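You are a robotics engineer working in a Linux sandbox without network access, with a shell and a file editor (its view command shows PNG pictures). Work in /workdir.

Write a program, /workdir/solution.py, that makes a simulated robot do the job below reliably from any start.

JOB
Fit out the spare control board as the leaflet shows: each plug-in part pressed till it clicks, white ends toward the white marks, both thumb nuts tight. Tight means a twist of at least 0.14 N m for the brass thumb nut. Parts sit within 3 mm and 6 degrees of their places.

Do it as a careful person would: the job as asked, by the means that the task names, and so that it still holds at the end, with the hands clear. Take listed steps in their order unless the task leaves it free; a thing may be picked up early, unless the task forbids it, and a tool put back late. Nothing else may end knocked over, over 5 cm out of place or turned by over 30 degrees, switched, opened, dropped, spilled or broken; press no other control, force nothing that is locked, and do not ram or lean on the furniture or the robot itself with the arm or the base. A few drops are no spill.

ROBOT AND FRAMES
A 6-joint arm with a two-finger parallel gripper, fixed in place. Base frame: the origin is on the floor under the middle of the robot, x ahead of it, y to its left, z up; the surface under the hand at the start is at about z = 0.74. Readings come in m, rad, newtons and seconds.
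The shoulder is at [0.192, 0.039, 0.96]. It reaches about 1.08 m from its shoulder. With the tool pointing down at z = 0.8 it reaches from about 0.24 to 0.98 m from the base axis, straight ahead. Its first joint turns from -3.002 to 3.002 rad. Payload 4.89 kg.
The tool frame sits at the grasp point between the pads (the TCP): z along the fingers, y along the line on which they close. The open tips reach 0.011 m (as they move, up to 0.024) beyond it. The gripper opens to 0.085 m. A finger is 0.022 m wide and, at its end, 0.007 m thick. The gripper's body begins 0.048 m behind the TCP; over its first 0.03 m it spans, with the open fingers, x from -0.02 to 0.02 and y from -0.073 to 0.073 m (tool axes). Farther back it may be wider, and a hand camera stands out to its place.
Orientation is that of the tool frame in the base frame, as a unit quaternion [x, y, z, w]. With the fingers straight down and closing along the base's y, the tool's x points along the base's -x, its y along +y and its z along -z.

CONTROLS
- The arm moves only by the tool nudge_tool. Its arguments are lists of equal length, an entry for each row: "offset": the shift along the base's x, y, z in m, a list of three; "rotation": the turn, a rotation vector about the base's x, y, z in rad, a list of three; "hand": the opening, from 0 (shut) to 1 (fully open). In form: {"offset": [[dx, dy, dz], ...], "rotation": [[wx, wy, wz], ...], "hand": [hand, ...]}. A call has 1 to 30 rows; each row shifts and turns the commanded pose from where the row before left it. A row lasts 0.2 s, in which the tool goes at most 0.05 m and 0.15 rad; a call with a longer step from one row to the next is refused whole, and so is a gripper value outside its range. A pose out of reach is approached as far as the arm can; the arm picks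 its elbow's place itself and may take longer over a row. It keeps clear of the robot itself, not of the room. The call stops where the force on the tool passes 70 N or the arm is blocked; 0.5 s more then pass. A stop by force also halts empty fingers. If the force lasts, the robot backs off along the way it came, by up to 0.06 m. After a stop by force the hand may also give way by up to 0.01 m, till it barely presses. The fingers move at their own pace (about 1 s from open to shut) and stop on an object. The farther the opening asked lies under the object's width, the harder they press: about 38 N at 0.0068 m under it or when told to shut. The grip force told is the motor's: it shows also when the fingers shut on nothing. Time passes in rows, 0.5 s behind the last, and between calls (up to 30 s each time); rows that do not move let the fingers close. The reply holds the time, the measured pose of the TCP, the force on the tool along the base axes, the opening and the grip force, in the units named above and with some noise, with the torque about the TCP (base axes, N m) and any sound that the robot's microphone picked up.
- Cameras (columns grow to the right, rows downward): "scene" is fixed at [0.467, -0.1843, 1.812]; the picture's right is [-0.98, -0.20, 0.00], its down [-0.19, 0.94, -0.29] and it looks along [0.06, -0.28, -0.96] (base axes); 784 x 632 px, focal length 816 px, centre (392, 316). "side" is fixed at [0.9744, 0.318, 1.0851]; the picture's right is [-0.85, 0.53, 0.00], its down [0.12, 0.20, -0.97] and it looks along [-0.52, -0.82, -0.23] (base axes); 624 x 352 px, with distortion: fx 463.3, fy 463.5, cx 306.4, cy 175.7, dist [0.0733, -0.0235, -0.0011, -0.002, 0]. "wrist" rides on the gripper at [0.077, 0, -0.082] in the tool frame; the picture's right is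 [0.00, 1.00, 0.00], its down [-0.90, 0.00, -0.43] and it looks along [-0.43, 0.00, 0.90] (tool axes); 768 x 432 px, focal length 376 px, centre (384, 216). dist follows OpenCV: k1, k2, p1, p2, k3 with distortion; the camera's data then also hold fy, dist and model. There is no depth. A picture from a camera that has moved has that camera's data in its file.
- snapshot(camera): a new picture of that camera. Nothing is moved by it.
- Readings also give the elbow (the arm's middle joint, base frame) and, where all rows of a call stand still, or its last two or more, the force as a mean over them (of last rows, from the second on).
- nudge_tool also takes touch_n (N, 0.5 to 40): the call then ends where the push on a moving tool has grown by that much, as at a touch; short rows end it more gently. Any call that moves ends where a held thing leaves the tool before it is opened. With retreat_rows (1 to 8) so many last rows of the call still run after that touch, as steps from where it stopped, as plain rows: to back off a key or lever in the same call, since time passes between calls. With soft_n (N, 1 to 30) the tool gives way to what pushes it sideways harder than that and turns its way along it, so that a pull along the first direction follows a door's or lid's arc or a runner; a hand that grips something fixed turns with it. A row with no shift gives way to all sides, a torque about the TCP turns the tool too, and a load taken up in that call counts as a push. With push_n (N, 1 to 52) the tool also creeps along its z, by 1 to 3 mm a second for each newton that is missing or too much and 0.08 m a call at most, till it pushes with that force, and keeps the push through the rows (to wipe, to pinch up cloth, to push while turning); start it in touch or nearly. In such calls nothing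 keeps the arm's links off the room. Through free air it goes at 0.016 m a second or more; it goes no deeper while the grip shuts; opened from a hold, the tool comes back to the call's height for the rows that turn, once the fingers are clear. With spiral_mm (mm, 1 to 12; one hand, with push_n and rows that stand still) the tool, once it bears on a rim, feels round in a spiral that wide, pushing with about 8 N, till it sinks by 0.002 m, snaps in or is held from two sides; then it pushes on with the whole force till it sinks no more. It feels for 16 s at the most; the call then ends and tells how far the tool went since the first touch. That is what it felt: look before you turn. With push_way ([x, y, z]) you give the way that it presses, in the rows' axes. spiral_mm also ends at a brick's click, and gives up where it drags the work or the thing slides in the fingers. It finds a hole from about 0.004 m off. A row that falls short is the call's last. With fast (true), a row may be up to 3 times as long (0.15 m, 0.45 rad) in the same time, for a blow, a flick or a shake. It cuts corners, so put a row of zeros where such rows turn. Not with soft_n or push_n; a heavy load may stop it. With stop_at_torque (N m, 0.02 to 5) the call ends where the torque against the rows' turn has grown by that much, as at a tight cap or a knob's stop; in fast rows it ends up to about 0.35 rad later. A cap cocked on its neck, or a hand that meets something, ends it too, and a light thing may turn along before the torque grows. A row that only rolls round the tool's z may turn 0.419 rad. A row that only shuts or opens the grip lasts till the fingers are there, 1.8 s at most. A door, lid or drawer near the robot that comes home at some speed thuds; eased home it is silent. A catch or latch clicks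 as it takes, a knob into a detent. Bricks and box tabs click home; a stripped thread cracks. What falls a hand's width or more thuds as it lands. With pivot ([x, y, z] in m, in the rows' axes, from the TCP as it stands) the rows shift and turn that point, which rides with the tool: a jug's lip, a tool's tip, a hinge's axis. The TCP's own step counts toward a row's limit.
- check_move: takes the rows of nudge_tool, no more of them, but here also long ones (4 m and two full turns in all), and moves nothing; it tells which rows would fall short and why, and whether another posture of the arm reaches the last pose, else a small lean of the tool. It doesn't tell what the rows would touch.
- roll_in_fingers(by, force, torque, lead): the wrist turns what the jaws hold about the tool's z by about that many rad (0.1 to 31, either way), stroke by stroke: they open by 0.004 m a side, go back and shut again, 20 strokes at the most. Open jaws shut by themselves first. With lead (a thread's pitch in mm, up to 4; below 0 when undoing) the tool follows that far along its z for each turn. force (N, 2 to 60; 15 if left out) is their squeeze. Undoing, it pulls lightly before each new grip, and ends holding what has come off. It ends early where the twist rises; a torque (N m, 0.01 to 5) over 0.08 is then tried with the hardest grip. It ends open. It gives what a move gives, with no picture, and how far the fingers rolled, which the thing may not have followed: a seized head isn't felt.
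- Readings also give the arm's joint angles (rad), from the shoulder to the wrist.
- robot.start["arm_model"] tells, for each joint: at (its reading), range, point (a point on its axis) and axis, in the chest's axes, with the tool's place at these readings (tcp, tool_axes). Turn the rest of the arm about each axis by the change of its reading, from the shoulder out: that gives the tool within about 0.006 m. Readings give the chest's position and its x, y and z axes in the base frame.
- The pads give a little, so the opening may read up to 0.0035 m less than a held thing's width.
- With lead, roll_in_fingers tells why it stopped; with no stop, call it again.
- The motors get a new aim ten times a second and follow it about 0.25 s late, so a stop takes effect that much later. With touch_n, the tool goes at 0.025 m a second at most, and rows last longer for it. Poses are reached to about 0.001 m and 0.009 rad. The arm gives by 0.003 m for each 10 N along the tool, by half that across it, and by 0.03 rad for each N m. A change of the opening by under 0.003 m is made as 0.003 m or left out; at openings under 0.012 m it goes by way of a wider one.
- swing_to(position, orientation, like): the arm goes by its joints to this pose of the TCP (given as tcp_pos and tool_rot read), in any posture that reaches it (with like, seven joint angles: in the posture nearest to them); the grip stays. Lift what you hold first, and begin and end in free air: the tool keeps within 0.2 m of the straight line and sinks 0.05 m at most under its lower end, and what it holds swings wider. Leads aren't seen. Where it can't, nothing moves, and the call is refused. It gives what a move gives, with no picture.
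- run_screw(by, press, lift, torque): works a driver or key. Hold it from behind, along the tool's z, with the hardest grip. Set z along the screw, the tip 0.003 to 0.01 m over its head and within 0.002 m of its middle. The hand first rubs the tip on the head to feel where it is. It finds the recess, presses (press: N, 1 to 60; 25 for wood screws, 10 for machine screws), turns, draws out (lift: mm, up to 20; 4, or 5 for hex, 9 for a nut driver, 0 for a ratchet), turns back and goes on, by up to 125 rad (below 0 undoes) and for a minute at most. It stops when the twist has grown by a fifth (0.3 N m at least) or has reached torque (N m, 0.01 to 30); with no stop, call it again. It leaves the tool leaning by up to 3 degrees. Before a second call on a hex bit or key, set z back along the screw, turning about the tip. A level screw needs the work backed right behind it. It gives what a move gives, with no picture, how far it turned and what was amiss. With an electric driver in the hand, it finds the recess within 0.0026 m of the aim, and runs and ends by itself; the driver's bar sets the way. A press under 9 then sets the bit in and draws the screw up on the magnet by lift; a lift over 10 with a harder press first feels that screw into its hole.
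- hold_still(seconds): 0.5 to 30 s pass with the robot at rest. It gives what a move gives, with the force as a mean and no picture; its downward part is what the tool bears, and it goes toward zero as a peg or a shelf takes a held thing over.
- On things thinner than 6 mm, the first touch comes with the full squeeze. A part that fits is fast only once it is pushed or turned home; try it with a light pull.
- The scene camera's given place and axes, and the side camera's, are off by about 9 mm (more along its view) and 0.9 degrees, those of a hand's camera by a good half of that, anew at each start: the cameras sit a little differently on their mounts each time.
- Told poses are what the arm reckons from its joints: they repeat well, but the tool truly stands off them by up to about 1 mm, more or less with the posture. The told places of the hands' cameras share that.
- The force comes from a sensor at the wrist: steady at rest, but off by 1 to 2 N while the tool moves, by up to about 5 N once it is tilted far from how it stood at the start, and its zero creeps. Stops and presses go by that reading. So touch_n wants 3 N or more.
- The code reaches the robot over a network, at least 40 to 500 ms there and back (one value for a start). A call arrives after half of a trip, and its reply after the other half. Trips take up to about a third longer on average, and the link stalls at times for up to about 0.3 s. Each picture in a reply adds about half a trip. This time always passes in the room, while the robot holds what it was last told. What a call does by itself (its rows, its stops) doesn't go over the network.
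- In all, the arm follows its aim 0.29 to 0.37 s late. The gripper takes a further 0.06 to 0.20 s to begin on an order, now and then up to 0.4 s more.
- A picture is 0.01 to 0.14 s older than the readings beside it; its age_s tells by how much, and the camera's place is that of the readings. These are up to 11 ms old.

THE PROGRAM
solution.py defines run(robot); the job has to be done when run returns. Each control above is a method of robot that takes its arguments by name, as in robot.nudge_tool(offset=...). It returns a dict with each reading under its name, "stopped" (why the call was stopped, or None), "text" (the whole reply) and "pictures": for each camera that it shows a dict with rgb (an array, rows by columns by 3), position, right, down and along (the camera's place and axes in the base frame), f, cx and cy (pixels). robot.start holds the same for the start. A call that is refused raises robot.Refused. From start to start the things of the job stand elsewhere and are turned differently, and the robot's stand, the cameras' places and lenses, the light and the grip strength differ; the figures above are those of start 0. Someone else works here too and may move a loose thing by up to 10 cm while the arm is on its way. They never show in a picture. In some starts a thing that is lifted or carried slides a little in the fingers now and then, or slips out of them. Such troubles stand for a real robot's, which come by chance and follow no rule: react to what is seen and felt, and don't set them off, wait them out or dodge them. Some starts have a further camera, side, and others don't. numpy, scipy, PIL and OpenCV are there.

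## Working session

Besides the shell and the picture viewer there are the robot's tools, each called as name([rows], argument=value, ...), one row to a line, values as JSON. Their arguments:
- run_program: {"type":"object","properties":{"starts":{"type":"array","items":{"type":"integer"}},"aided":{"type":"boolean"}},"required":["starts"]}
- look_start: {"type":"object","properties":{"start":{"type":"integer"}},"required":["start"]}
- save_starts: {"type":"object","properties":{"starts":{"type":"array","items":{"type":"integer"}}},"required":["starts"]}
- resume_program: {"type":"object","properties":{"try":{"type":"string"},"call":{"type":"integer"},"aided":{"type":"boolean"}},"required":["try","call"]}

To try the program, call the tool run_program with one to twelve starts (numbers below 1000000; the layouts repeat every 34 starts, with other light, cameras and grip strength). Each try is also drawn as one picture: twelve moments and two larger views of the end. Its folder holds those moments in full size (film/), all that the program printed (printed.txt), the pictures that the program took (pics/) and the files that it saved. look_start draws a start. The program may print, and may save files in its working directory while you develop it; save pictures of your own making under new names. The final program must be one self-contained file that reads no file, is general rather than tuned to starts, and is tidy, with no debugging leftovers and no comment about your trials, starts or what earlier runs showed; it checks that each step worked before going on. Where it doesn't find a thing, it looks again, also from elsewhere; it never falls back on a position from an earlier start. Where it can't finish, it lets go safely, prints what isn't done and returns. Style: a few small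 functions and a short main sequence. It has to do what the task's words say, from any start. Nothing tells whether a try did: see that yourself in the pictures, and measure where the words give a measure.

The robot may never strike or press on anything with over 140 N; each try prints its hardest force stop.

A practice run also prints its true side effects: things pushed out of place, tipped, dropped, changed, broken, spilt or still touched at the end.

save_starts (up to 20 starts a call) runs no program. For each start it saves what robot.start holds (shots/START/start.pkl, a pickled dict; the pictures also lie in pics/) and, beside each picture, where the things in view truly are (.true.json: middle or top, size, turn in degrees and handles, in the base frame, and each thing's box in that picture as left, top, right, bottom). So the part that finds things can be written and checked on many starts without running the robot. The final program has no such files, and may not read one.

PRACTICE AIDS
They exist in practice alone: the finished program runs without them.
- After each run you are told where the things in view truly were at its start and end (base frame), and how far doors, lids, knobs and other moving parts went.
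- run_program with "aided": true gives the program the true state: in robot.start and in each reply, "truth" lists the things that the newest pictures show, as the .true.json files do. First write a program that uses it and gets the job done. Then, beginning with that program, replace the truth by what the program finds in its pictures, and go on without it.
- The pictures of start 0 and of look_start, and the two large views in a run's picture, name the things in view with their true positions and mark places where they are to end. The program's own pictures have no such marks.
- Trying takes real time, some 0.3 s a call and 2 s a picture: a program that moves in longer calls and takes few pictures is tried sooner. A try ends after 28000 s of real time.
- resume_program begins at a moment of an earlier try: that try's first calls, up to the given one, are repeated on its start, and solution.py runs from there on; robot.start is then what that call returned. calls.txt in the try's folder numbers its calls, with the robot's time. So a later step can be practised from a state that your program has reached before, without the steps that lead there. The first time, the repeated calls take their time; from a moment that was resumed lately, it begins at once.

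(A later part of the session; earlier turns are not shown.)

View /workdir/tmp/a.png

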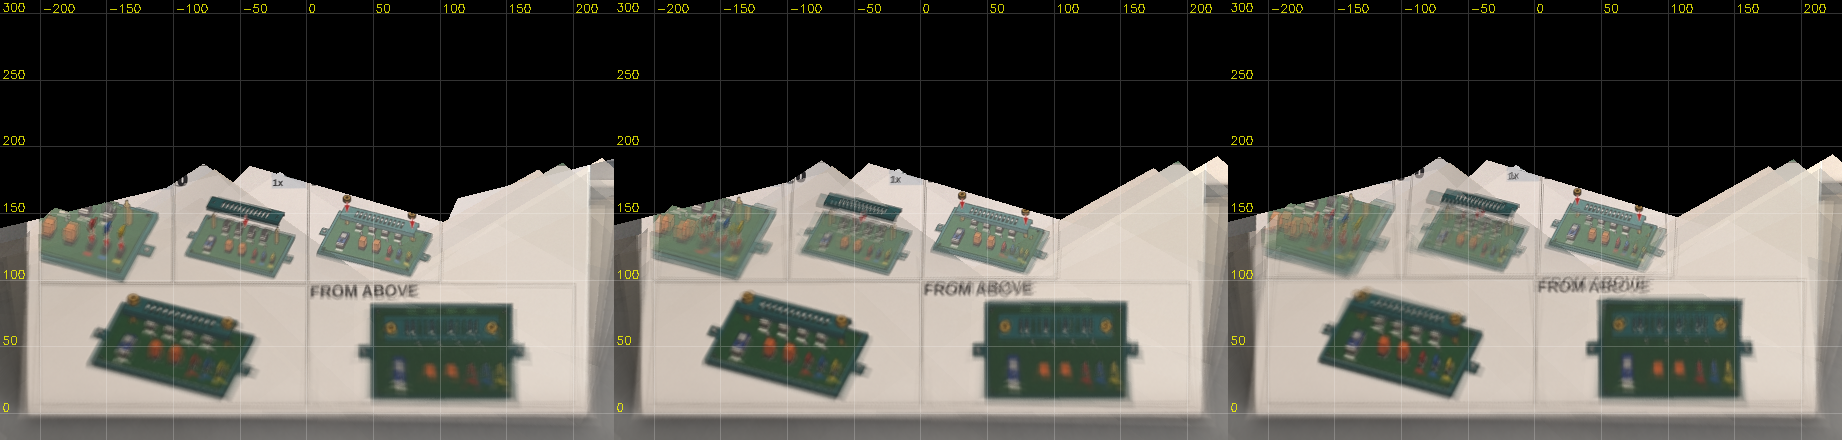

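```bash
cd /workdir; ls; ls src dev; wc -l src/*.py dev/*.py; cat src/a_geometry.py src/b_models.py
```

```text
__pycache__
dev
mont.py
pics
runs
shots
solution.py
src
start0
tmp
dev:
__pycache__
ba.py
boards.pkl
cal.pkl
cal4.pkl
collect.py
dims.py
fit2.py
fit3.py
fitboard.py
fitparts.py
fix.pkl
h0.py
h1.py
hood4.pkl
kin.py
lib.py
rect.py
t1.py
t2.py
t3.py
t4.py
t5.py

src:
a_geometry.py
b_models.py
c_vision.py
d_arm.py
e_look.py
   82 src/a_geometry.py
  188 src/b_models.py
  248 src/c_vision.py
  178 src/d_arm.py
  115 src/e_look.py
   47 dev/ba.py
   46 dev/collect.py
   76 dev/dims.py
   43 dev/fit2.py
   23 dev/fit3.py
   16 dev/fitboard.py
   24 dev/fitparts.py
   37 dev/h0.py
   49 dev/h1.py
   56 dev/kin.py
   21 dev/lib.py
   28 dev/rect.py
   20 dev/t1.py
   11 dev/t2.py
   11 dev/t3.py
   13 dev/t4.py
   16 dev/t5.py
 1348 total
"""Fit out the control board: drivers, processor, relays, fuses, hood and thumb nuts.

Every thing is a small solid model that is fitted to the pictures. Grasps are chosen against a
height map of those models; a part that lies badly is turned over on a free patch of the table.
Lengths are in mm and angles in degrees; poses are 4x4 matrices in the base frame.
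"""
from collections import namedtuple
from functools import cached_property, lru_cache
from itertools import product

import cv2
import numpy as np
from numpy.linalg import inv, norm
from scipy.optimize import least_squares
from scipy.spatial.transform import Rotation

X, Y, Z = np.eye(3)
RANDOM = np.random.default_rng(0)


# ---------------------------------------------------------------- geometry

def unit(vectors):
    return vectors / np.maximum(norm(vectors, axis=-1, keepdims=True), 1e-9)


def dot(a, b):
    return (a * b).sum(-1)


def ramp(values, zero, one):
    return np.clip((values - zero) / (one - zero), 0, 1)


def pose(rotation=np.eye(3), place=np.zeros(3)):
    rotation, place = np.asarray(rotation), np.asarray(place)
    result = np.zeros(np.broadcast_shapes(rotation.shape[:-2], place.shape[:-1]) + (4, 4))
    result[..., :3, :3], result[..., :3, 3], result[..., 3, 3] = rotation, place, 1
    return result


def shift(x=0.0, y=0.0, z=0.0):
    return pose(place=np.stack(np.broadcast_arrays(x, y, z), -1))


def spin(axis, degrees):
    return pose(Rotation.from_rotvec(np.multiply.outer(degrees, axis), degrees=True).as_matrix())


def apply(poses, points):
    return points @ poses[..., :3, :3].swapaxes(-1, -2) + (
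        poses[..., None, :3, 3] if poses.ndim > 2 else poses[:3, 3])


def twisted(poses, twist, pivot):
    """The poses shifted by twist[:3] and turned by twist[3:] (rad) about the pivot."""
    turn = Rotation.from_rotvec(twist[..., 3:]).as_matrix()
    return pose(turn, pivot + twist[..., :3] - dot(turn, pivot[..., None, :])) @ poses


def turn_between(a, b):
    """The rotation vector (rad) that takes the orientation of a to that of b."""
    return Rotation.from_matrix(b[..., :3, :3] @ a[..., :3, :3].swapaxes(-1, -2)).as_rotvec()


def angle_between(a, b):
    return np.degrees(norm(turn_between(a, b), axis=-1))


def heading(vector):
    return np.degrees(np.arctan2(vector[..., 1], vector[..., 0]))


def ball_points(count):
    height = 1 - (2 * np.arange(count) + 1) / count
    around = np.arange(count) * np.pi * (3 - 5 ** 0.5)
    across = np.sqrt(1 - height ** 2)
    return np.c_[across * np.cos(around), across * np.sin(around), height]


def lattice(*axes):
    return np.stack(np.meshgrid(*axes, indexing="ij"), -1).reshape(-1, len(axes))


# ---------------------------------------------------------------- solid models

COLOURS = ("none grey metal black white red orange brass yellow green teal blue purple").split()
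NONE, GREY, METAL, BLACK, WHITE, RED, ORANGE, BRASS, YELLOW, GREEN, TEAL, BLUE, PURPLE = range(13)
DIRECTIONS = ball_points(400)


class Prism:
    """A convex outline drawn up from low to high; with no height it is a printed patch."""

    def __init__(self, outline, low, high, colour):
        self.colour, self.flat = colour, high == low
        self.bottom = np.c_[outline, np.full(len(outline), low)]
        self.top = np.c_[outline, np.full(len(outline), high + 0.05 * self.flat)]
        self.corners = np.r_[self.bottom, self.top]
        self.sides = unit(np.cross(np.roll(self.top, -1, 0) - self.top, Z))
        self.normals = np.r_[self.sides, [Z, -Z]]
        self.offsets = np.r_[dot(self.sides, self.top), self.top[0, 2], -low]

    def cast(self, origins, rays):
        """How far along each ray the prism begins, or infinity."""
        slope = np.tensordot(self.normals, rays, (1, -1)) + 1e-12
        reach = (self.offsets - np.tensordot(origins, self.normals, (-1, 1)))
        reach = np.moveaxis(reach + np.zeros(rays.shape[:-1] + (1,)), -1, 0) / slope
        enter = np.where(slope < 0, reach, -np.inf).max(0)
        leave = np.where(slope > 0, reach, np.inf).min(0)
        return np.where((enter < leave) & (leave > 0), enter, np.inf)

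    def edges(self):
        """Each edge as its two ends, the normals of its two faces and whether it is a smooth one."""
        for i, side in enumerate(self.sides):
            j = (i + 1) % len(self.sides)
            yield self.top[i], self.top[j], Z, Z if self.flat else side, False
            if not self.flat:
                yield self.bottom[i], self.bottom[j], -Z, side, False
                yield self.bottom[j], self.top[j], side, self.sides[j], len(self.sides) > 4


def block(x, y, width, depth, low, high, colour):
    outline = np.array([[-1, -1], [1, -1], [1, 1], [-1, 1]]) * [width / 2, depth / 2]
    return Prism(outline + [x, y], low, high, colour)


def disc(x, y, diameter, low, high, colour, sides=12):
    around = np.arange(sides) * 2 * np.pi / sides
    return Prism(np.c_[np.cos(around), np.sin(around)] * diameter / 2 + [x, y], low, high, colour)


def draw_evenly(weights, count):
    total = np.cumsum(weights + 1e-12)
    return np.searchsorted(total, (np.arange(count) + 0.5) / count * total[-1])


class Shape:
    """A thing made of prisms, with samples of its edges and of its look from each direction."""

    TELLING = {NONE: 0, GREY: 0.1, METAL: 0.3, WHITE: 2, PURPLE: 4}

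    def __init__(self, prisms, spacing, samples=64):
        self.prisms, self.spacing, self.samples = prisms, spacing, samples
        self.corners = np.concatenate([prism.corners for prism in prisms])
        self.centre = (self.corners.min(0) + self.corners.max(0)) / 2
        self.radius = norm(self.corners - self.centre, axis=1).max()
        self.colours = np.array([prism.colour for prism in prisms])

    @cached_property
    def edge_samples(self):
        rows = []
        for a, b, first, second, smooth in (e for prism in self.prisms for e in prism.edges()):
            length = norm(b - a)
            count = max(1, int(length / self.spacing))
            if length > 1.9:
                rows += [(a + (b - a) * (i + 0.5) / count, unit(b - a), first, second, smooth,
                          length / count) for i in range(count)]
        return [np.array(column) for column in zip(*rows)]

    def cast(self, origins, rays):
        return np.array([prism.cast(origins, rays) for prism in self.prisms])

    def edges_seen(self, eye):
        """Points, tangents and lengths of the edge pieces that show from the eye."""
        points, tangents, first, second, smooth, lengths = self.edge_samples
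        sight = unit(eye - points)
        facing = np.c_[dot(sight, first), dot(sight, second)] > 0.02
        seen = np.flatnonzero(facing.any(1) & ~(smooth & facing.all(1)))
        lifted = points[seen] + 0.1 * (first + second)[seen]
        seen = seen[np.isinf(self.cast(lifted, sight[seen]).min(0))]
        return points[seen], tangents[seen], lengths[seen]

    @lru_cache(maxsize=None)
    def aspect(self, index):
        """Evenly weighted face and edge samples as seen from one of the DIRECTIONS."""
        way = DIRECTIONS[index]
        across = unit(np.cross(way, [0.3, 0.5, 0.8]))
        plane = np.array([across, np.cross(way, across)])
        outline = (self.corners - self.centre) @ plane.T
        low, high = outline.min(0), outline.max(0)
        origins = self.centre + lattice(*np.linspace(low, high, 40).T) @ plane + way * self.radius
        depths = self.cast(origins, np.broadcast_to(-way, origins.shape))
        depth, colours = depths.min(0), self.colours[depths.argmin(0)]
        area = np.isfinite(depth) * [self.TELLING.get(c, 1) for c in colours] * np.prod(high - low)
        spots = draw_evenly(area, self.samples)
        points, tangents, lengths = self.edges_seen(self.centre + way * 1e4)
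        lengths = lengths * norm(np.cross(tangents, way), axis=1)
        pieces = draw_evenly(lengths, self.samples)
        places = np.r_[origins[spots] - way * np.minimum(depth[spots, None], 1e3), points[pieces]]
        return (np.float32(places.T), np.float32(tangents[pieces].T), colours[spots],
                area.mean(), lengths.sum())


DRIVER_X, RELAY_X, POST_X = (-57, -19, 19, 57), (-22, 18), (-95, 95)
FUSE_X = {RED: 56, BLUE: 83, YELLOW: 110}
PROCESSOR_X, BACK_ROW, FRONT_ROW = -80, 42, -34
PRINT, RIM, SEAT, SHOULDER, STUD = 12, 21, 15, 54, 65

BOARD = Shape(
    [block(0, 0, 265, 171, 0, 10.4, TEAL), block(0, 0, 250, 156, 10.4, PRINT, GREEN)]
    + [block(x, 0, 20, 24, 0, 3, TEAL) for x in (-142, 142)]
    + [disc(x, 0, 8, 3, 7, METAL) for x in (-143, 143)]
    + [disc(x, y, 6, PRINT, 14, METAL) for x, y in product((-120, 120), (-72, 72))]
    + [block(x, BACK_ROW, 18, 22.5, PRINT, RIM, BLACK) for x in DRIVER_X]
    + [block(x, 25, 18, 6, PRINT, PRINT, WHITE) for x in DRIVER_X]
    + [block(x, 72, 20.8, 8.4, PRINT, 22, GREEN) for x in DRIVER_X]
    + [disc(x + 13, 14, 5, PRINT, 19, METAL) for x in DRIVER_X]
    + [block(PROCESSOR_X, FRONT_ROW, 21, 48, PRINT, RIM, BLACK),
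       block(PROCESSOR_X, -64, 20, 6, PRINT, PRINT, WHITE)]
    + [block(x, FRONT_ROW, 18.3, 21, PRINT, RIM, BLACK) for x in RELAY_X]
    + [block(x, FRONT_ROW, 9.5, 22.5, PRINT, RIM, BLACK) for x in FUSE_X.values()]
    + [block(x, -53, 14, 8, PRINT, PRINT, colour) for colour, x in FUSE_X.items()]
    + [disc(x, BACK_ROW, 10, PRINT, SHOULDER, BRASS) for x in POST_X]
    + [disc(x, BACK_ROW, 5, SHOULDER, STUD, BRASS) for x in POST_X], 4, 250)
MODULE_HOLDER = Shape(
    [block(0, 0, 110, 240, 0, 14, GREY), block(-25.5, -62, 15, 42, 14, 14, BLACK)]
    + [block(x, y, 12.4, 17, 14, 14, BLACK)
       for x, y in ((-26, 85), (26, 85), (-26, 25), (26, 25), (26, -35), (26, -90))], 5, 150)
HOOD_HOLDER = Shape(
    [block(0, 0, 125, 240, 0, 14, GREY)]
    + [block(-37.5, y, 2, 15, 14, 14, BLACK) for y in (5, 50, 95)]
    + [disc(-37.5, y, 4, 14, 32, METAL) for y in (-45, -95)], 5, 150)
HOOD = Shape(
    [block(0, 0, 216, 44, 0, 13, TEAL)]
    + [block(x, 0, 6, 26, 13, 13, NONE) for x in range(-66, 67, 12)]
    + [disc(x, 0, 6, 13, 13, NONE, 8) for x in POST_X], 4, 150)
LEAFLET = Shape(
    [block(0, 148.5, 420, 297, -2, 0, METAL)]
    + [block(x, y, 100, 62, 0, 0, GREEN) for x, y in ((-98, 47), (98, 42))]
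    + [block(x, 135, 76, 46, 0, 0, GREEN) for x in (-155, -50, 45)]
    + [block(x, 222, 76, 46, 0, 0, GREEN) for x in (-150, -50, 55, 150)], 10, 200)
LEAFLET_LEAN = 63

DRIVER = Shape([block(0, 0, 12, 16, 0, 6, BLACK), block(0, 0, 16, 22.6, 6, 11.2, BLACK),
                block(0, 0, 16, 22.6, 11.2, 12.7, PURPLE), block(0, 3.1, 14, 15, 12.7, 25.6, METAL),
                block(0, -8.7, 16.8, 5.6, 7, 13, WHITE)], 1.5)
PROCESSOR = Shape([block(0, 0, 15, 41, 0, 6, BLACK), block(0, 0, 20, 48, 6, 11.2, BLACK),
                   block(0, 0, 20, 48, 11.2, 12.8, BLUE), block(0, 8, 15, 18, 12.8, 16, METAL),
                   block(0, -21.8, 21, 5.6, 7.4, 13, WHITE),
                   block(0, -10, 6, 6, 12.8, 14, BLACK)], 2)
RELAY = Shape([block(0, 0, 12, 15, 0, 6, BLACK), block(0, 0, 17, 20, 6, 28, ORANGE)], 1.5)
NUT = Shape([disc(0, 0, 22, 0, 14, BRASS, 16), disc(0, 0, 7, 14, 14, BLACK, 8),
             disc(0, 0, 7, -0.05, 0, BLACK, 8)], 1.5)


def fuse_shape(colour):
    return Shape([block(0, y, 1, 4.8, 0, 6, METAL) for y in (-4.5, 4.5)]
                 + [block(0, 0, 4, 18.4, 6, 16.5, colour), block(0, 0, 5, 19.2, 16.5, 18.5, colour)], 1.2)


def finger_tip(opening):
    """How far the finger tips stand beyond the TCP."""
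    return np.sqrt(57.5 ** 2 - (opening / 2 - 5.5) ** 2) - 33


def finger_prisms(opening):
    half, tip = opening / 2, finger_tip(opening)
    parts = ((22, 7.5, tip - 10, tip), (22, 14, tip - 40, tip - 10), (40, 31, -80, tip - 40))
    return [block(0, side * (half + thick / 2), width, thick, low, high, NONE)
            for side in (-1, 1) for width, thick, low, high in parts]


class Thing:
    def __init__(self, shape, place):
        self.shape, self.pose = shape, place

    @property
    def centre(self):
        return apply(self.pose, self.shape.centre)
```

```bash
cd /workdir; cat src/c_vision.py
```

```text
# ---------------------------------------------------------------- pictures

HUES = {RED: (2, 9), ORANGE: (21, 9), BRASS: (38, 10), YELLOW: (50, 9), GREEN: (130, 35),
        TEAL: (180, 18), BLUE: (220, 18), PURPLE: (280, 35)}


class Camera:
    def __init__(self, place, focal, middle, size):
        self.pose, self.focal, self.middle, self.size = place, focal, np.array(middle), np.array(size)

    def project(self, points):
        local = apply(inv(self.pose), points)
        return local[..., :2] / np.maximum(local[..., 2:], 1) * self.focal + self.middle

    def depth(self, points):
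        return (points - self.pose[:3, 3]) @ self.pose[:3, 2]

    def rays(self, pixels):
        flat = (pixels - self.middle) / self.focal
        return flat @ self.pose[:3, :2].T + self.pose[:3, 2]

    def on_level(self, pixels, height):
        rays = self.rays(pixels)
        return self.pose[:3, 3] + rays * (height - self.pose[2, 3]) / np.minimum(rays[..., 2:], -1e-3)

    def window(self, points, margin=0):
        pixels = self.project(points)
        low = np.clip(pixels.min(0) - margin, 0, self.size).astype(int)
        return low, np.clip(pixels.max(0) + margin + 2, 0, self.size).astype(int)

    def render(self, things):
        """The depth and the colour that the things' models give each pixel."""
        depths = np.full(self.size[::-1], np.inf, np.float32)
        colours = np.zeros(self.size[::-1], np.uint8)
        for thing in things:
            local = Camera(inv(thing.pose) @ self.pose, self.focal, self.middle, self.size)
            for prism in thing.shape.prisms:
                (left, top), (right, bottom) = local.window(prism.corners)
                pixels = np.moveaxis(np.mgrid[top:bottom, left:right][::-1], 0, -1)
                depth = prism.cast(local.pose[:3, 3], local.rays(pixels))
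                nearer = depth < depths[top:bottom, left:right]
                depths[top:bottom, left:right][nearer] = depth[nearer]
                colours[top:bottom, left:right][nearer] = prism.colour
        return depths, colours


class View(Camera):
    """A picture. The mount corrects the camera's told place; hand is the gripper that shows in it."""

    def __init__(self, picture, base, mount=np.eye(4), hand=None):
        axes = Rotation.from_matrix(np.transpose([picture[k] for k in ("right", "down", "along")]))
        self.told = base @ pose(axes.as_matrix(), np.multiply(picture["position"], 1000))
        self.rgb, self.hand = picture["rgb"], hand
        super().__init__(self.told @ mount, picture["f"], [picture["cx"] - 0.5, picture["cy"] - 0.5],
                         self.rgb.shape[1::-1])

    @cached_property
    def hand_depth(self):
        return cv2.erode(self.render([self.hand] if self.hand else [])[0], np.ones((7, 7)))

    @cached_property
    def linear(self):
        return cv2.GaussianBlur((np.float32(self.rgb) / 255) ** 2.2, (0, 0), 0.6)

    @cached_property
    def tones(self):
        """Hue, vividness and brightness, judged against the grey of the table."""
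        image = cv2.GaussianBlur(np.float32(self.rgb), (0, 0), 0.6)
        _, saturation, value = cv2.split(cv2.cvtColor(image, cv2.COLOR_RGB2HSV))
        grey = (saturation < 0.3) & (value > 50) & (value < 245) & np.isinf(self.hand_depth)
        cast = np.median(image[grey][::7] / value[grey][::7, None], 0) if grey.any() else np.ones(3)
        image = np.minimum(image / np.float32(cast / cast.max()), 255)
        hue, saturation, value = cv2.split(cv2.cvtColor(image, cv2.COLOR_RGB2HSV))
        vivid = ramp(saturation, 0.2, 0.4) * ramp(saturation * value, 8, 20)
        level = np.where(grey, value, np.median(value[grey]) if grey.any() else value)
        level = cv2.resize(cv2.medianBlur(np.uint8(level[::4, ::4]), 31), tuple(self.size))
        return hue, vivid, value / np.maximum(level, 10)

    def likeness(self, colour, crop=np.s_[:, :]):
        """From -1 to 1, how well each pixel goes with the colour."""
        hue, vivid, light = (tone[crop] for tone in self.tones)
        if colour in HUES:
            middle, spread = HUES[colour]
            off = abs((hue - middle + 180) % 360 - 180)
            return 1.7 * vivid * ramp(off, 1.6 * spread, 0.7 * spread) - 0.7
        plain = {BLACK: 1.6 * ramp(light, 0.85, 0.4) - 0.6,
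                 WHITE: ramp(light, 1.0, 1.3) - 0.2 - 0.6 * ramp(light, 0.7, 0.4),
                 GREY: ramp(light, 1.1, 0.8) - 0.5}.get(colour, 0)
        return plain * (1 - vivid) - 0.7 * vivid

    @cached_property
    def outlines(self):
        """Thin edges as two maps: their strength times the cosine and sine of twice their angle."""
        image = np.log(cv2.GaussianBlur(np.float32(self.rgb), (0, 0), 0.8) + 25)
        dx, dy = (cv2.Sobel(image, -1, *order, scale=1 / 8) for order in ((1, 0), (0, 1)))
        double = np.stack([dot(dx, dx) - dot(dy, dy), 2 * dot(dx, dy)])
        size = np.hypot(*double) + 1e-9
        angle = np.arctan2(double[1], double[0]) / 2
        rows, columns = np.indices(size.shape, np.float32)
        crest = np.all([size >= cv2.remap(size, columns + s * np.cos(angle), rows + s * np.sin(angle),
                                          cv2.INTER_LINEAR) for s in (-1, 1)], 0)
        return double / size * crest * ramp(np.sqrt(size), 0.015, 0.09)

    def edge_offsets(self, pixels, normals, reach):
        """How far along each normal the nearest clear edge lies, and how clear it is."""
        steps = np.arange(-reach - 1.5, reach + 1.6, 0.5)
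        lines = pixels[:, None] + steps[:, None] * normals[:, None]
        beside = normals[:, None, ::-1] * [1, -1]
        profile = sum(cv2.remap(self.linear, np.float32(lines + k * beside), None, cv2.INTER_CUBIC)
                      for k in (-1, 0, 1)) / 3
        slope = norm(profile[:, 2:] - profile[:, :-2], axis=-1)
        slope *= 116 / np.maximum(profile.mean((1, 2)), 0.005)[:, None] ** 0.55
        before, here, after, steps = slope[:, :-2], slope[:, 1:-1], slope[:, 2:], steps[2:-2]
        peak = (here >= before) & (here >= after)
        best = (here * peak * np.exp(-0.5 * (steps / (0.6 * reach)) ** 2)).argmax(1)
        a, b, c = (values[np.arange(len(best)), best] for values in (before, here, after))
        offsets = steps[best] + 0.25 * np.clip((a - c) / (a - 2 * b + c - 1e-6), -1, 1)
        return offsets, ramp(b, 2, 14) * peak.any(1)


# ---------------------------------------------------------------- fitting models to pictures

FREE, FLAT = np.ones(6), np.array([1, 1, 0, 0, 0, 1])


class Evidence:
    """Rates poses of one shape against the part of one view around some points."""

    def __init__(self, shape, view, around, backdrop=()):
        self.shape, self.view = shape, view
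        self.scale = view.focal / max(np.median(view.depth(around)), 50)
        self.low, high = view.window(around, 1.3 * shape.radius * self.scale)
        self.low = np.minimum(self.low, view.size - 3)
        high = np.maximum(high, self.low + 3)
        crop = np.s_[self.low[1]:high[1], self.low[0]:high[0]]
        self.camera = Camera(view.pose, view.focal, view.middle - self.low, high - self.low)
        depth, known = self.camera.render(backdrop)
        self.depth = np.minimum(depth + 3, view.hand_depth[crop])
        self.depth[[0, -1]] = self.depth[:, [0, -1]] = 0
        self.colours = np.unique(shape.colours)
        layers = [np.minimum(view.likeness(colour, crop),
                             1 - cv2.dilate(np.uint8(known == colour), np.ones((5, 5))) * (colour > METAL))
                  for colour in self.colours]
        self.sharp = np.float32([*view.outlines[:, crop[0], crop[1]], *layers])
        self.layer = np.searchsorted(self.colours, np.arange(len(COLOURS))) + 2
        self.blur(0)

    def blur(self, size):
        sigma = max(size * self.scale, 0.8)
        self.maps = np.array([cv2.GaussianBlur(layer, (0, 0), sigma) for layer in self.sharp])
        self.maps[:2] *= 2.5 * np.sqrt(0.8 * sigma)

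    def rate(self, poses):
        """The colour and the edge rating of each pose."""
        shape, count = self.shape, self.shape.samples
        local = inv(self.view.pose) @ poses
        eyes = -dot(local[:, :3, :3].swapaxes(1, 2), local[:, None, :3, 3]) - shape.centre
        used, which = np.unique((eyes @ DIRECTIONS.T).argmax(1), return_inverse=True)
        places, tangents, colours, area, length = (
            np.array(column)[which] for column in zip(*map(shape.aspect, used)))
        local = np.float32(local[:, :3])
        points = local[..., :3] @ places + local[..., 3:]
        flat = points[:, :2] / np.maximum(points[:, 2:], 1)
        u, v = (np.clip(flat[:, i] * np.float32(self.camera.focal) + np.float32(self.camera.middle[i] + 0.5),
                        0, self.camera.size[i] - 1).astype(np.int32) for i in (0, 1))
        cell = v * np.int32(self.camera.size[0]) + u
        shown = points[:, 2] < self.depth.take(cell)
        faces = self.maps.take(self.layer[colours] * self.depth.size + cell[:, :count])
        tangents = local[..., :3] @ tangents
        du, dv = (tangents[:, :2] - flat[..., count:] * tangents[:, 2:]).swapaxes(0, 1)
        edges = (self.maps[0].take(cell[:, count:]) * (dv * dv - du * du)
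                 - self.maps[1].take(cell[:, count:]) * 2 * du * dv) / (du * du + dv * dv + 1e-6)
        return np.array([(faces * shown[:, :count]).mean(1) * area / shape.radius ** 2,
                         (edges * shown[:, count:]).mean(1) * length / shape.radius / 5])


def rate(evidence, poses):
    return np.mean([each.rate(poses).sum(0) for each in evidence], 0)


def distinct(shape, poses, scores, apart, count):
    """Indices of the best poses whose corners lie apart from those of any better one."""
    corners = apply(poses, shape.centre + np.r_[np.eye(3), -np.eye(3)] * shape.radius * 0.7)
    left, kept = np.argsort(-scores), []
    while len(left) and len(kept) < count:
        kept.append(left[0])
        left = left[norm(corners[left] - corners[left[0]], axis=-1).max(1) > apart]
    return np.array(kept)


def climb(evidence, poses, freedom, stages):
    """Improve many poses at once by random steps, from blurred evidence to sharp, keeping the best."""
    shape = evidence[0].shape
    freedom = np.broadcast_to(freedom, (len(poses), 6))
    for size, rounds, count in stages:
        for each in evidence:
            each.blur(size)
        scores = rate(evidence, poses)
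        tries = max(1, 300 // len(poses))
        for _ in range(rounds):
            spread = size * np.repeat([0.8, 1.2 / shape.radius], 3) * RANDOM.uniform(0.3, 1.5)
            twist = RANDOM.normal(size=(tries, len(poses), 6)) * spread * freedom
            trials = np.tile(poses, (tries, 1, 1))
            trials = twisted(trials, twist.reshape(-1, 6), apply(trials, shape.centre[None])[:, 0])
            rated = np.r_[scores, rate(evidence, trials)]
            best = rated.reshape(tries + 1, -1).argmax(0) * len(poses) + np.arange(len(poses))
            poses, scores = np.r_[poses, trials][best], rated[best]
        kept = distinct(shape, poses, scores, 1.5 * size, count)
        poses, freedom, scores = poses[kept], freedom[kept], scores[kept]
    return poses, scores


def edge_terms(thing, view, reach, pivot):
    """For each visible edge sample: how a twist about the pivot moves it, its offset and its weight."""
    points, tangents, _ = thing.shape.edges_seen(apply(inv(thing.pose), view.pose[:3, 3]))
    points, tangents = apply(thing.pose, points), tangents @ thing.pose[:3, :3].T
    pixels, depth = view.project(points), view.depth(points)
    u, v = np.clip(pixels, 0, view.size - 1).astype(int).T
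    shown = ((pixels > 5) & (pixels < view.size - 6)).all(1) & (depth > 20)
    shown &= (view.hand_depth[v, u] > depth) | (thing is view.hand)
    if not shown.any():
        return np.zeros((0, 6)), np.zeros(0), np.zeros(0)
    points, tangents, pixels = points[shown], tangents[shown], pixels[shown]
    normals = unit(view.project(points + 0.1 * tangents) - pixels)[:, ::-1] * [1, -1]
    slopes = np.stack([dot(view.project(points + 0.01 * axis) - pixels, normals) for axis in (X, Y, Z)], 1) * 100
    return np.c_[slopes, np.cross(points - pivot, slopes)], *view.edge_offsets(pixels, normals, reach)


def robust_step(slopes, offsets, weights, reach, stiffness, pull=0):
    step = np.zeros(slopes.shape[1])
    for _ in range(5):
        trust = weights / (1 + ((offsets - slopes @ step) / (0.25 * reach)) ** 2)
        step = np.linalg.solve(slopes.T @ (slopes * trust[:, None]) + stiffness,
                               slopes.T @ (trust * offsets) + pull)
    return step


def refine(thing, views, freedom=FREE, reaches=(3, 2, 2), axes=np.eye(3)):
    """Pull the thing's edges onto those in the views, along the free axes only."""
    basis = np.kron(np.eye(2), axes) * np.repeat([1, 1 / thing.shape.radius], 3) * freedom
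    for reach in reaches:
        pivot = thing.centre
        slopes, offsets, weights = map(np.concatenate, zip(*(edge_terms(thing, v, reach, pivot) for v in views)))
        step = robust_step(slopes @ basis, offsets, weights, reach, 2 * np.eye(6))
        thing.pose = twisted(thing.pose, basis @ step, pivot)
    return float(np.sum(weights * (abs(offsets) < 1)) / max(len(weights), 20))
```

```bash
cd /workdir; cat src/d_arm.py src/e_look.py
```

```text
# ---------------------------------------------------------------- room for the hand

WALL = 380
OVERHEAD = Camera(shift(50, -50, 1e5) @ spin(X, 180), 1e5, [750, 550], [1500, 1100])


def hand_down(yaw, pitch=0.0):
    """The fingers pointing down; a positive pitch leans the hand with its camera on the high side."""
    return spin(Z, yaw) @ spin(Y, np.add(pitch, 180))


def lean(poses):
    return np.degrees(np.arccos(np.clip(-poses[..., 2, 2], -1, 1)))


@lru_cache(maxsize=None)
def hand_points(opening):
    """Points on the fingers, and coarser ones on the knuckles, the gripper's body and the camera."""
    prisms = finger_prisms(opening)
    body = [block(0, 0, 40, 146, -110, -65, NONE), block(62, 0, 70, 36, -125, -62, NONE)]
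    body += [disc(0, 0, 80, z - 15, z, NONE, 16) for z in range(-78, -190, -30)]
    fingers = Shape(prisms[:2] + prisms[3:5], 2.6)
    coarse = Shape([prisms[2], prisms[5], *body], 14)
    return [np.float32(np.r_[shape.corners, shape.edge_samples[0]]) for shape in (fingers, coarse)]


class Ground:
    """The height map of some things on the bench."""

    def __init__(self, things):
        self.height = np.maximum(OVERHEAD.pose[2, 3] - OVERHEAD.render(things)[0], 0).astype(np.float32)
        self.height[:int(OVERHEAD.project(Y * WALL)[1])] = 2000
        self.widened = {}

    def under(self, points, margin=0):
        """The greatest height within the margin of each point."""
        if margin not in self.widened:
            self.widened[margin] = cv2.dilate(self.height, np.ones((2 * margin + 1,) * 2))
        left, back = OVERHEAD.on_level(np.zeros(2) - 0.5, 0)[:2]
        u = np.clip(points[..., 0] - np.float32(left), 0, OVERHEAD.size[0] - 1).astype(np.int32)
        v = np.clip(np.float32(back) - points[..., 1], 0, OVERHEAD.size[1] - 1).astype(np.int32)
        return self.widened[margin][v, u]

    def gap(self, points, margin):
        return (points[..., 2] - self.under(points, margin)).min(-1)

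    def room(self, poses, opening, margin):
        """How far the hand at each pose could sink before it comes too near to something."""
        fingers, body = hand_points(round(opening))
        poses = np.float32(poses)
        return np.minimum(self.gap(apply(poses, fingers), margin),
                          self.gap(apply(poses, body), margin + 6) - 4)


# ---------------------------------------------------------------- the arm

class Arm:
    """The robot, with poses in the bench's frame."""

    def __init__(self, robot):
        self.robot, self.reply = robot, robot.start
        self.base = shift(z=-740)
        self.mount, self.aim, self.opening = np.eye(4), self.pose, 85
        model = robot.start["arm_model"]
        joints = np.add(model["point"], robot.start["chest position"]) * 1000
        side, along = np.array(model["axis"][1]), np.array(model["tool_axes"][2])
        hand = np.subtract(model["tcp"], model["point"][5]) * 1000
        self.shoulder, self.offset = joints[0], (joints[5] - joints[0]) @ side
        self.upper, self.fore = (norm(np.cross(joints[b] - joints[a], side)) for a, b in ((1, 3), (3, 4)))
        self.hand_length, self.wrist_length = hand @ along, norm(np.cross(hand, along))
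        self.lens = inv(self.pose) @ View(robot.start["pictures"]["wrist"], self.base).told

    @property
    def pose(self):
        rotation = Rotation.from_quat(self.reply["tool_rot"]).as_matrix()
        return self.base @ pose(rotation, np.multiply(self.reply["tcp_pos"], 1000))

    @property
    def width(self):
        return self.reply["gripper_width"] * 1000

    @property
    def force(self):
        return self.base[:3, :3] @ self.reply["wrist_force"]

    def posture(self, poses):
        """For tool poses: the joint angles (rad) and points along the forearm and the wrist."""
        local = inv(self.base) @ poses
        x, z = local[..., :3, 0], local[..., :3, 2]
        centre = local[..., :3, 3] - self.hand_length * z - self.shoulder
        radius = np.maximum(norm(centre[..., :2], axis=-1), self.offset)
        pan = np.radians(heading(centre)) - np.arcsin(self.offset / radius)
        out = np.stack([np.cos(pan), np.sin(pan), 0 * pan], -1)
        side = np.cross(Z, out)
        link = unit(np.cross(z, side))
        wrist = centre - self.wrist_length * link
        ahead, up = dot(wrist, out), wrist[..., 2]
        stretch = (ahead ** 2 + up ** 2 - self.upper ** 2 - self.fore ** 2) / (2 * self.upper * self.fore)
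        elbow = np.arccos(np.clip(stretch, -1, 1))
        lift = np.arctan2(ahead, up) - np.arctan2(self.fore * np.sin(elbow), self.upper + self.fore * np.cos(elbow))
        angles = [pan, lift, elbow, lift + elbow + np.arctan2(link[..., 2], dot(link, out)),
                  np.arccos(np.clip(dot(z, side), -1, 1)), np.arctan2(dot(np.cross(x, link), z), -dot(link, x))]
        points = np.stack([centre, wrist, wrist - self.offset * side], -2) + self.shoulder
        return np.stack(angles, -1), apply(self.base, points)

    def reaches(self, poses, ground):
        angles, points = self.posture(poses)
        within = (angles > [-2.9, -0.5, 0.22, 0, 0.45, -2.95]) & (angles < [2.9, 1.9, 2.65, 4.3, 2.45, 2.95])
        off_stand = norm((poses - self.base)[..., :2, 3], axis=-1) > 330
        return within.all(-1) & off_stand & (ground.gap(points, 60) > 75)

    def follow(self, poses, **options):
        """Go through the poses, a row for each; says whether nothing stopped the hand."""
        for first in range(0, len(poses), 30):
            rows = inv(self.base) @ np.array([self.aim, *poses[first:first + 30]])
            self.reply = self.robot.nudge_tool(
                offset=(np.diff(rows[:, :3, 3], axis=0) / 1000).tolist(),
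                rotation=turn_between(rows[:-1], rows[1:]).tolist(),
                hand=[self.opening / 85] * (len(rows) - 1), **options)
            self.aim = self.base @ rows[-1]
            if self.reply["stopped"] or "out of reach" in self.reply["text"]:
                self.aim = self.pose
                return False
        return True

    def line(self, start, goal, step=45.0):
        count = int(max(norm((goal - start)[:3, 3]) / step, angle_between(start, goal) / 8)) + 1
        share = np.arange(1, count + 1)[:, None] / count
        twist = np.r_[(goal - start)[:3, 3], turn_between(start, goal)]
        return list(twisted(start, share * twist, start[:3, 3]))

    def move(self, goal, step=45.0, **options):
        return self.follow(self.line(self.aim, goal, step), **options)

    def grip(self, opening):
        self.opening = float(np.clip(opening, 0, 85))
        self.follow([self.aim] * 2)

    def crossing(self, start, goal):
        """Poses that lead round the robot from start to goal and keep the last joint off its stops."""
        ends = np.array([start, goal])
        pan, roll = self.posture(ends)[0][:, [0, 5]].T
        tilts = unit(np.cross(ends[:, :3, 2], Z)) * np.radians(lean(ends))[:, None]
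        yaws = heading(-(Rotation.from_rotvec(-tilts).as_matrix() @ ends[:, :3, :3])[:, :, 0])
        yaws[1] -= 360 * np.round((np.diff(yaws) - np.degrees(np.diff(pan - roll)))[0] / 360)
        pivot = apply(self.base, self.shoulder) * [1, 1, 0]
        spokes = ends[:, :3, 3] - pivot
        bearings = np.unwrap(np.radians(heading(spokes)))
        table = np.c_[norm(spokes[:, :2], axis=1), bearings, spokes[:, 2], yaws, tilts]
        length = max(norm(spokes[1] - spokes[0]) / 40,
                     (abs(yaws[1] - yaws[0]) + np.degrees(norm(tilts[1] - tilts[0]))) / 8.4)
        while True:
            rows = np.linspace(*table, int(length) + 2)
            places = pivot + np.c_[rows[:, 0] * np.cos(rows[:, 1]), rows[:, 0] * np.sin(rows[:, 1]), rows[:, 2]]
            if norm(np.diff(places, axis=0), axis=1).max() < 48:
                return pose(Rotation.from_rotvec(rows[:, 4:]).as_matrix(), places) @ hand_down(rows[:, 3])
            length += 1

    def travel(self, goal, ground, headroom=20):
        """Rise, cross over and sink to the goal, as low as the ground allows."""
        start, best = self.aim, None
        for level in (0, 60, 80, 100, 125, 150, 190, 240, 300, 360):
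            ends = [shift(z=max(level - end[2, 3], 0)) @ end for end in (start, goal)]
            across = self.crossing(*ends)
            room = ground.room(across, max(self.width, self.opening), 10).min()
            merit = min(room, headroom) - 30 * (~self.reaches(across, ground)).mean()
            if best is None or merit > best[0]:
                best = merit, across
            if merit >= headroom:
                break
        across = best[1]
        return self.follow(self.line(start, across[0], 25) + list(across[1:]) + self.line(across[-1], goal, 25) + [goal])

    def look(self):
        hand = Thing(Shape(finger_prisms(self.width), 2), self.pose)
        return View(self.robot.snapshot(camera="wrist")["pictures"]["wrist"], self.base, self.mount, hand)


# ---------------------------------------------------------------- looking

def viewpoints(arm, ground, target, distance, pitches=range(-10, 61, 12)):
    """Hand poses from which the camera looks at the target, and the directions they see it from."""
    yaw, pitch = lattice(np.arange(0, 360, 15), pitches).T
    hands = hand_down(yaw, pitch)
    cameras = hands @ arm.lens @ arm.mount
    ways = -unit(cameras[:, :3, 2] - 0.1 * cameras[:, :3, 1])
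    hands[:, :3, 3] = target + ways * distance - cameras[:, :3, 3]
    sight = target + ways[:, None] * np.arange(12, distance, 4)[:, None]
    usable = arm.reaches(hands, ground) & (ground.room(hands, 85, 10) > 15) & (ground.gap(sight, 0) > -4)
    return hands[usable], ways[usable]


def effort(arm, poses):
    """Roughly the seconds that it takes to get to each pose."""
    return abs(arm.posture(poses)[0] - arm.posture(arm.aim)[0]).max(-1) * 1.5


def look_at(arm, ground, target, distance, earlier=(), slant=0):
    """A view of the target from about that slant, away from the directions of the earlier views."""
    for farther in (1, 1.15, 1.35, 1.7, 2.2):
        hands, ways = viewpoints(arm, ground, target, distance * farther)
        if len(hands):
            cost = abs(np.degrees(np.arccos(ways[:, 2])) - slant) + 3 * effort(arm, hands)
            for view in earlier:
                apart = np.degrees(np.arccos(np.clip(ways @ unit(view.pose[:3, 3] - target), -1, 1)))
                cost += 2 * np.maximum(1.6 * slant - apart, 0)
            arm.travel(hands[cost.argmin()], ground)
            break
    return arm.look()


def spots_of(view, colours, size):
    """Places on the table where the view shows a patch of the colours of about that size."""
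    mask = np.float32(np.max([view.likeness(colour) for colour in colours], 0) > 0)
    rows, columns = np.nonzero(cv2.GaussianBlur(mask, (0, 0), size * view.focal / view.pose[2, 3]) > 0.5)
    return view.on_level(np.c_[columns, rows], 12) * [1, 1, 0]


def find_flat(shape, views, seeds, backdrop=(), first=15):
    """The best pose of a large thing among those that the seeds lead to by sliding on the table."""
    around = apply(seeds, shape.centre[None])[:, 0]
    evidence = [Evidence(shape, view, around, backdrop) for view in views]
    stages = [(first, 6, 100), (7, 10, 20), (3, 10, 5), (1.5, 10, 1)]
    poses, scores = climb(evidence, seeds, FLAT, stages)
    return Thing(shape, poses[0]), scores[0]


def scatter(places, count=1500):
    return pose(place=places[RANDOM.integers(len(places), size=count)]) @ spin(Z, RANDOM.uniform(0, 360, count))


def pad_faces(opening):
    """The light side faces of the two pads that the wrist camera sees, as printed patches."""
    middle = finger_tip(opening) - 20.9
    return Shape([block(-middle, side * (opening / 2 + 4.1), 32.8, 5.2, 11, 11, METAL) for side in (-1, 1)], 1.2)


def sightings(thing, view):
    """Where the view shows the fitted thing's edges: model points and their pixels."""
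    points = thing.shape.edges_seen(apply(inv(thing.pose), view.pose[:3, 3]))[0]
    pixels = view.project(apply(thing.pose, points))
    inside = ((pixels > 0) & (pixels < view.size)).all(1)
    return points[inside], pixels[inside]


def board_in(view):
    """The board's pose as this one view has it, or None."""
    seeds = shift(*RANDOM.normal(0, [12, 12, 8], (200, 3)).T) @ spin(Z, RANDOM.normal(0, 2, 200))
    evidence = [Evidence(BOARD, view, BOARD.corners)]
    board = Thing(BOARD, climb(evidence, seeds, [1, 1, 1, 0, 0, 0.5], [(6, 6, 20), (3, 8, 4), (1.5, 10, 1)])[0][0])
    return board if refine(board, [view], reaches=(5, 4, 3, 2, 2, 2)) > 0.4 else None


def solve_mount(views):
    """The correction of the camera's mount and the board's pose that agree best with all views."""
    seen = [(view, *sightings(board, view)) for view in views if (board := board_in(view))]
    if len(seen) < 4:
        return None

    def unpack(values):
        return twisted(np.eye(4), values.reshape(2, 6) * np.repeat([1, 0.005], 3), np.zeros(3))

    def misfit(values):
        mount, board = unpack(values)
        errors = [Camera(view.told @ mount, view.focal, view.middle, view.size).project(apply(board, points)) - pixels
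                  for view, points, pixels in seen]
        return np.r_[np.concatenate(errors)[::5].ravel(), 0.1 * values[:6], 5 * values[9:11]]

    return unpack(least_squares(misfit, np.zeros(12), loss="soft_l1", f_scale=0.5).x)


def finger_offset(view, hand, opening):
    """How far the pads show from where the hand's pose puts them, in the tool's axes."""
    expected = hand @ spin(Y, 90)
    view.hand = pads = Thing(pad_faces(opening), expected)
    refine(pads, [view], [1, 1, 0, 0, 0, 0], (7, 5, 3), view.pose[:3, :3])
    refine(pads, [view], [1, 1, 1, 0, 0, 0], (3, 2, 2))
    return (pads.pose - expected)[:3, 3] @ hand[:3, :3]


def find_fixtures(views, board):
    """The leaflet, the module holder, the hood and its holder."""
    seeds = shift(*RANDOM.uniform([-150, 130], [150, 230], (500, 2)).T) @ spin(Z, RANDOM.uniform(-12, 12, 500))
    leaflet = find_flat(LEAFLET, views, seeds @ spin(X, LEAFLET_LEAN), [board])
    anywhere = lattice(np.arange(-450, 500, 10), np.arange(-300, 200, 10), [0])
    anywhere = anywhere[(abs(anywhere[:, :2]) > [170, 130]).any(1)]
    holder = find_flat(MODULE_HOLDER, views, scatter(anywhere, 3000), [board, leaflet[0]])
    teal = np.concatenate([spots_of(view, [TEAL], 8) for view in views])
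    hood = find_flat(HOOD, views, shift(z=21) @ scatter(teal[(abs(teal[:, :2]) > [150, 100]).any(1)], 500), [board], 8)
    seeds = shift(z=-21) @ hood[0].pose @ spin(Z, np.repeat([90, -90], 50)) @ shift(x=RANDOM.normal(-29, 4, 100))
    return leaflet, holder, hood, find_flat(HOOD_HOLDER, views, seeds, [board, hood[0]], 4)
```

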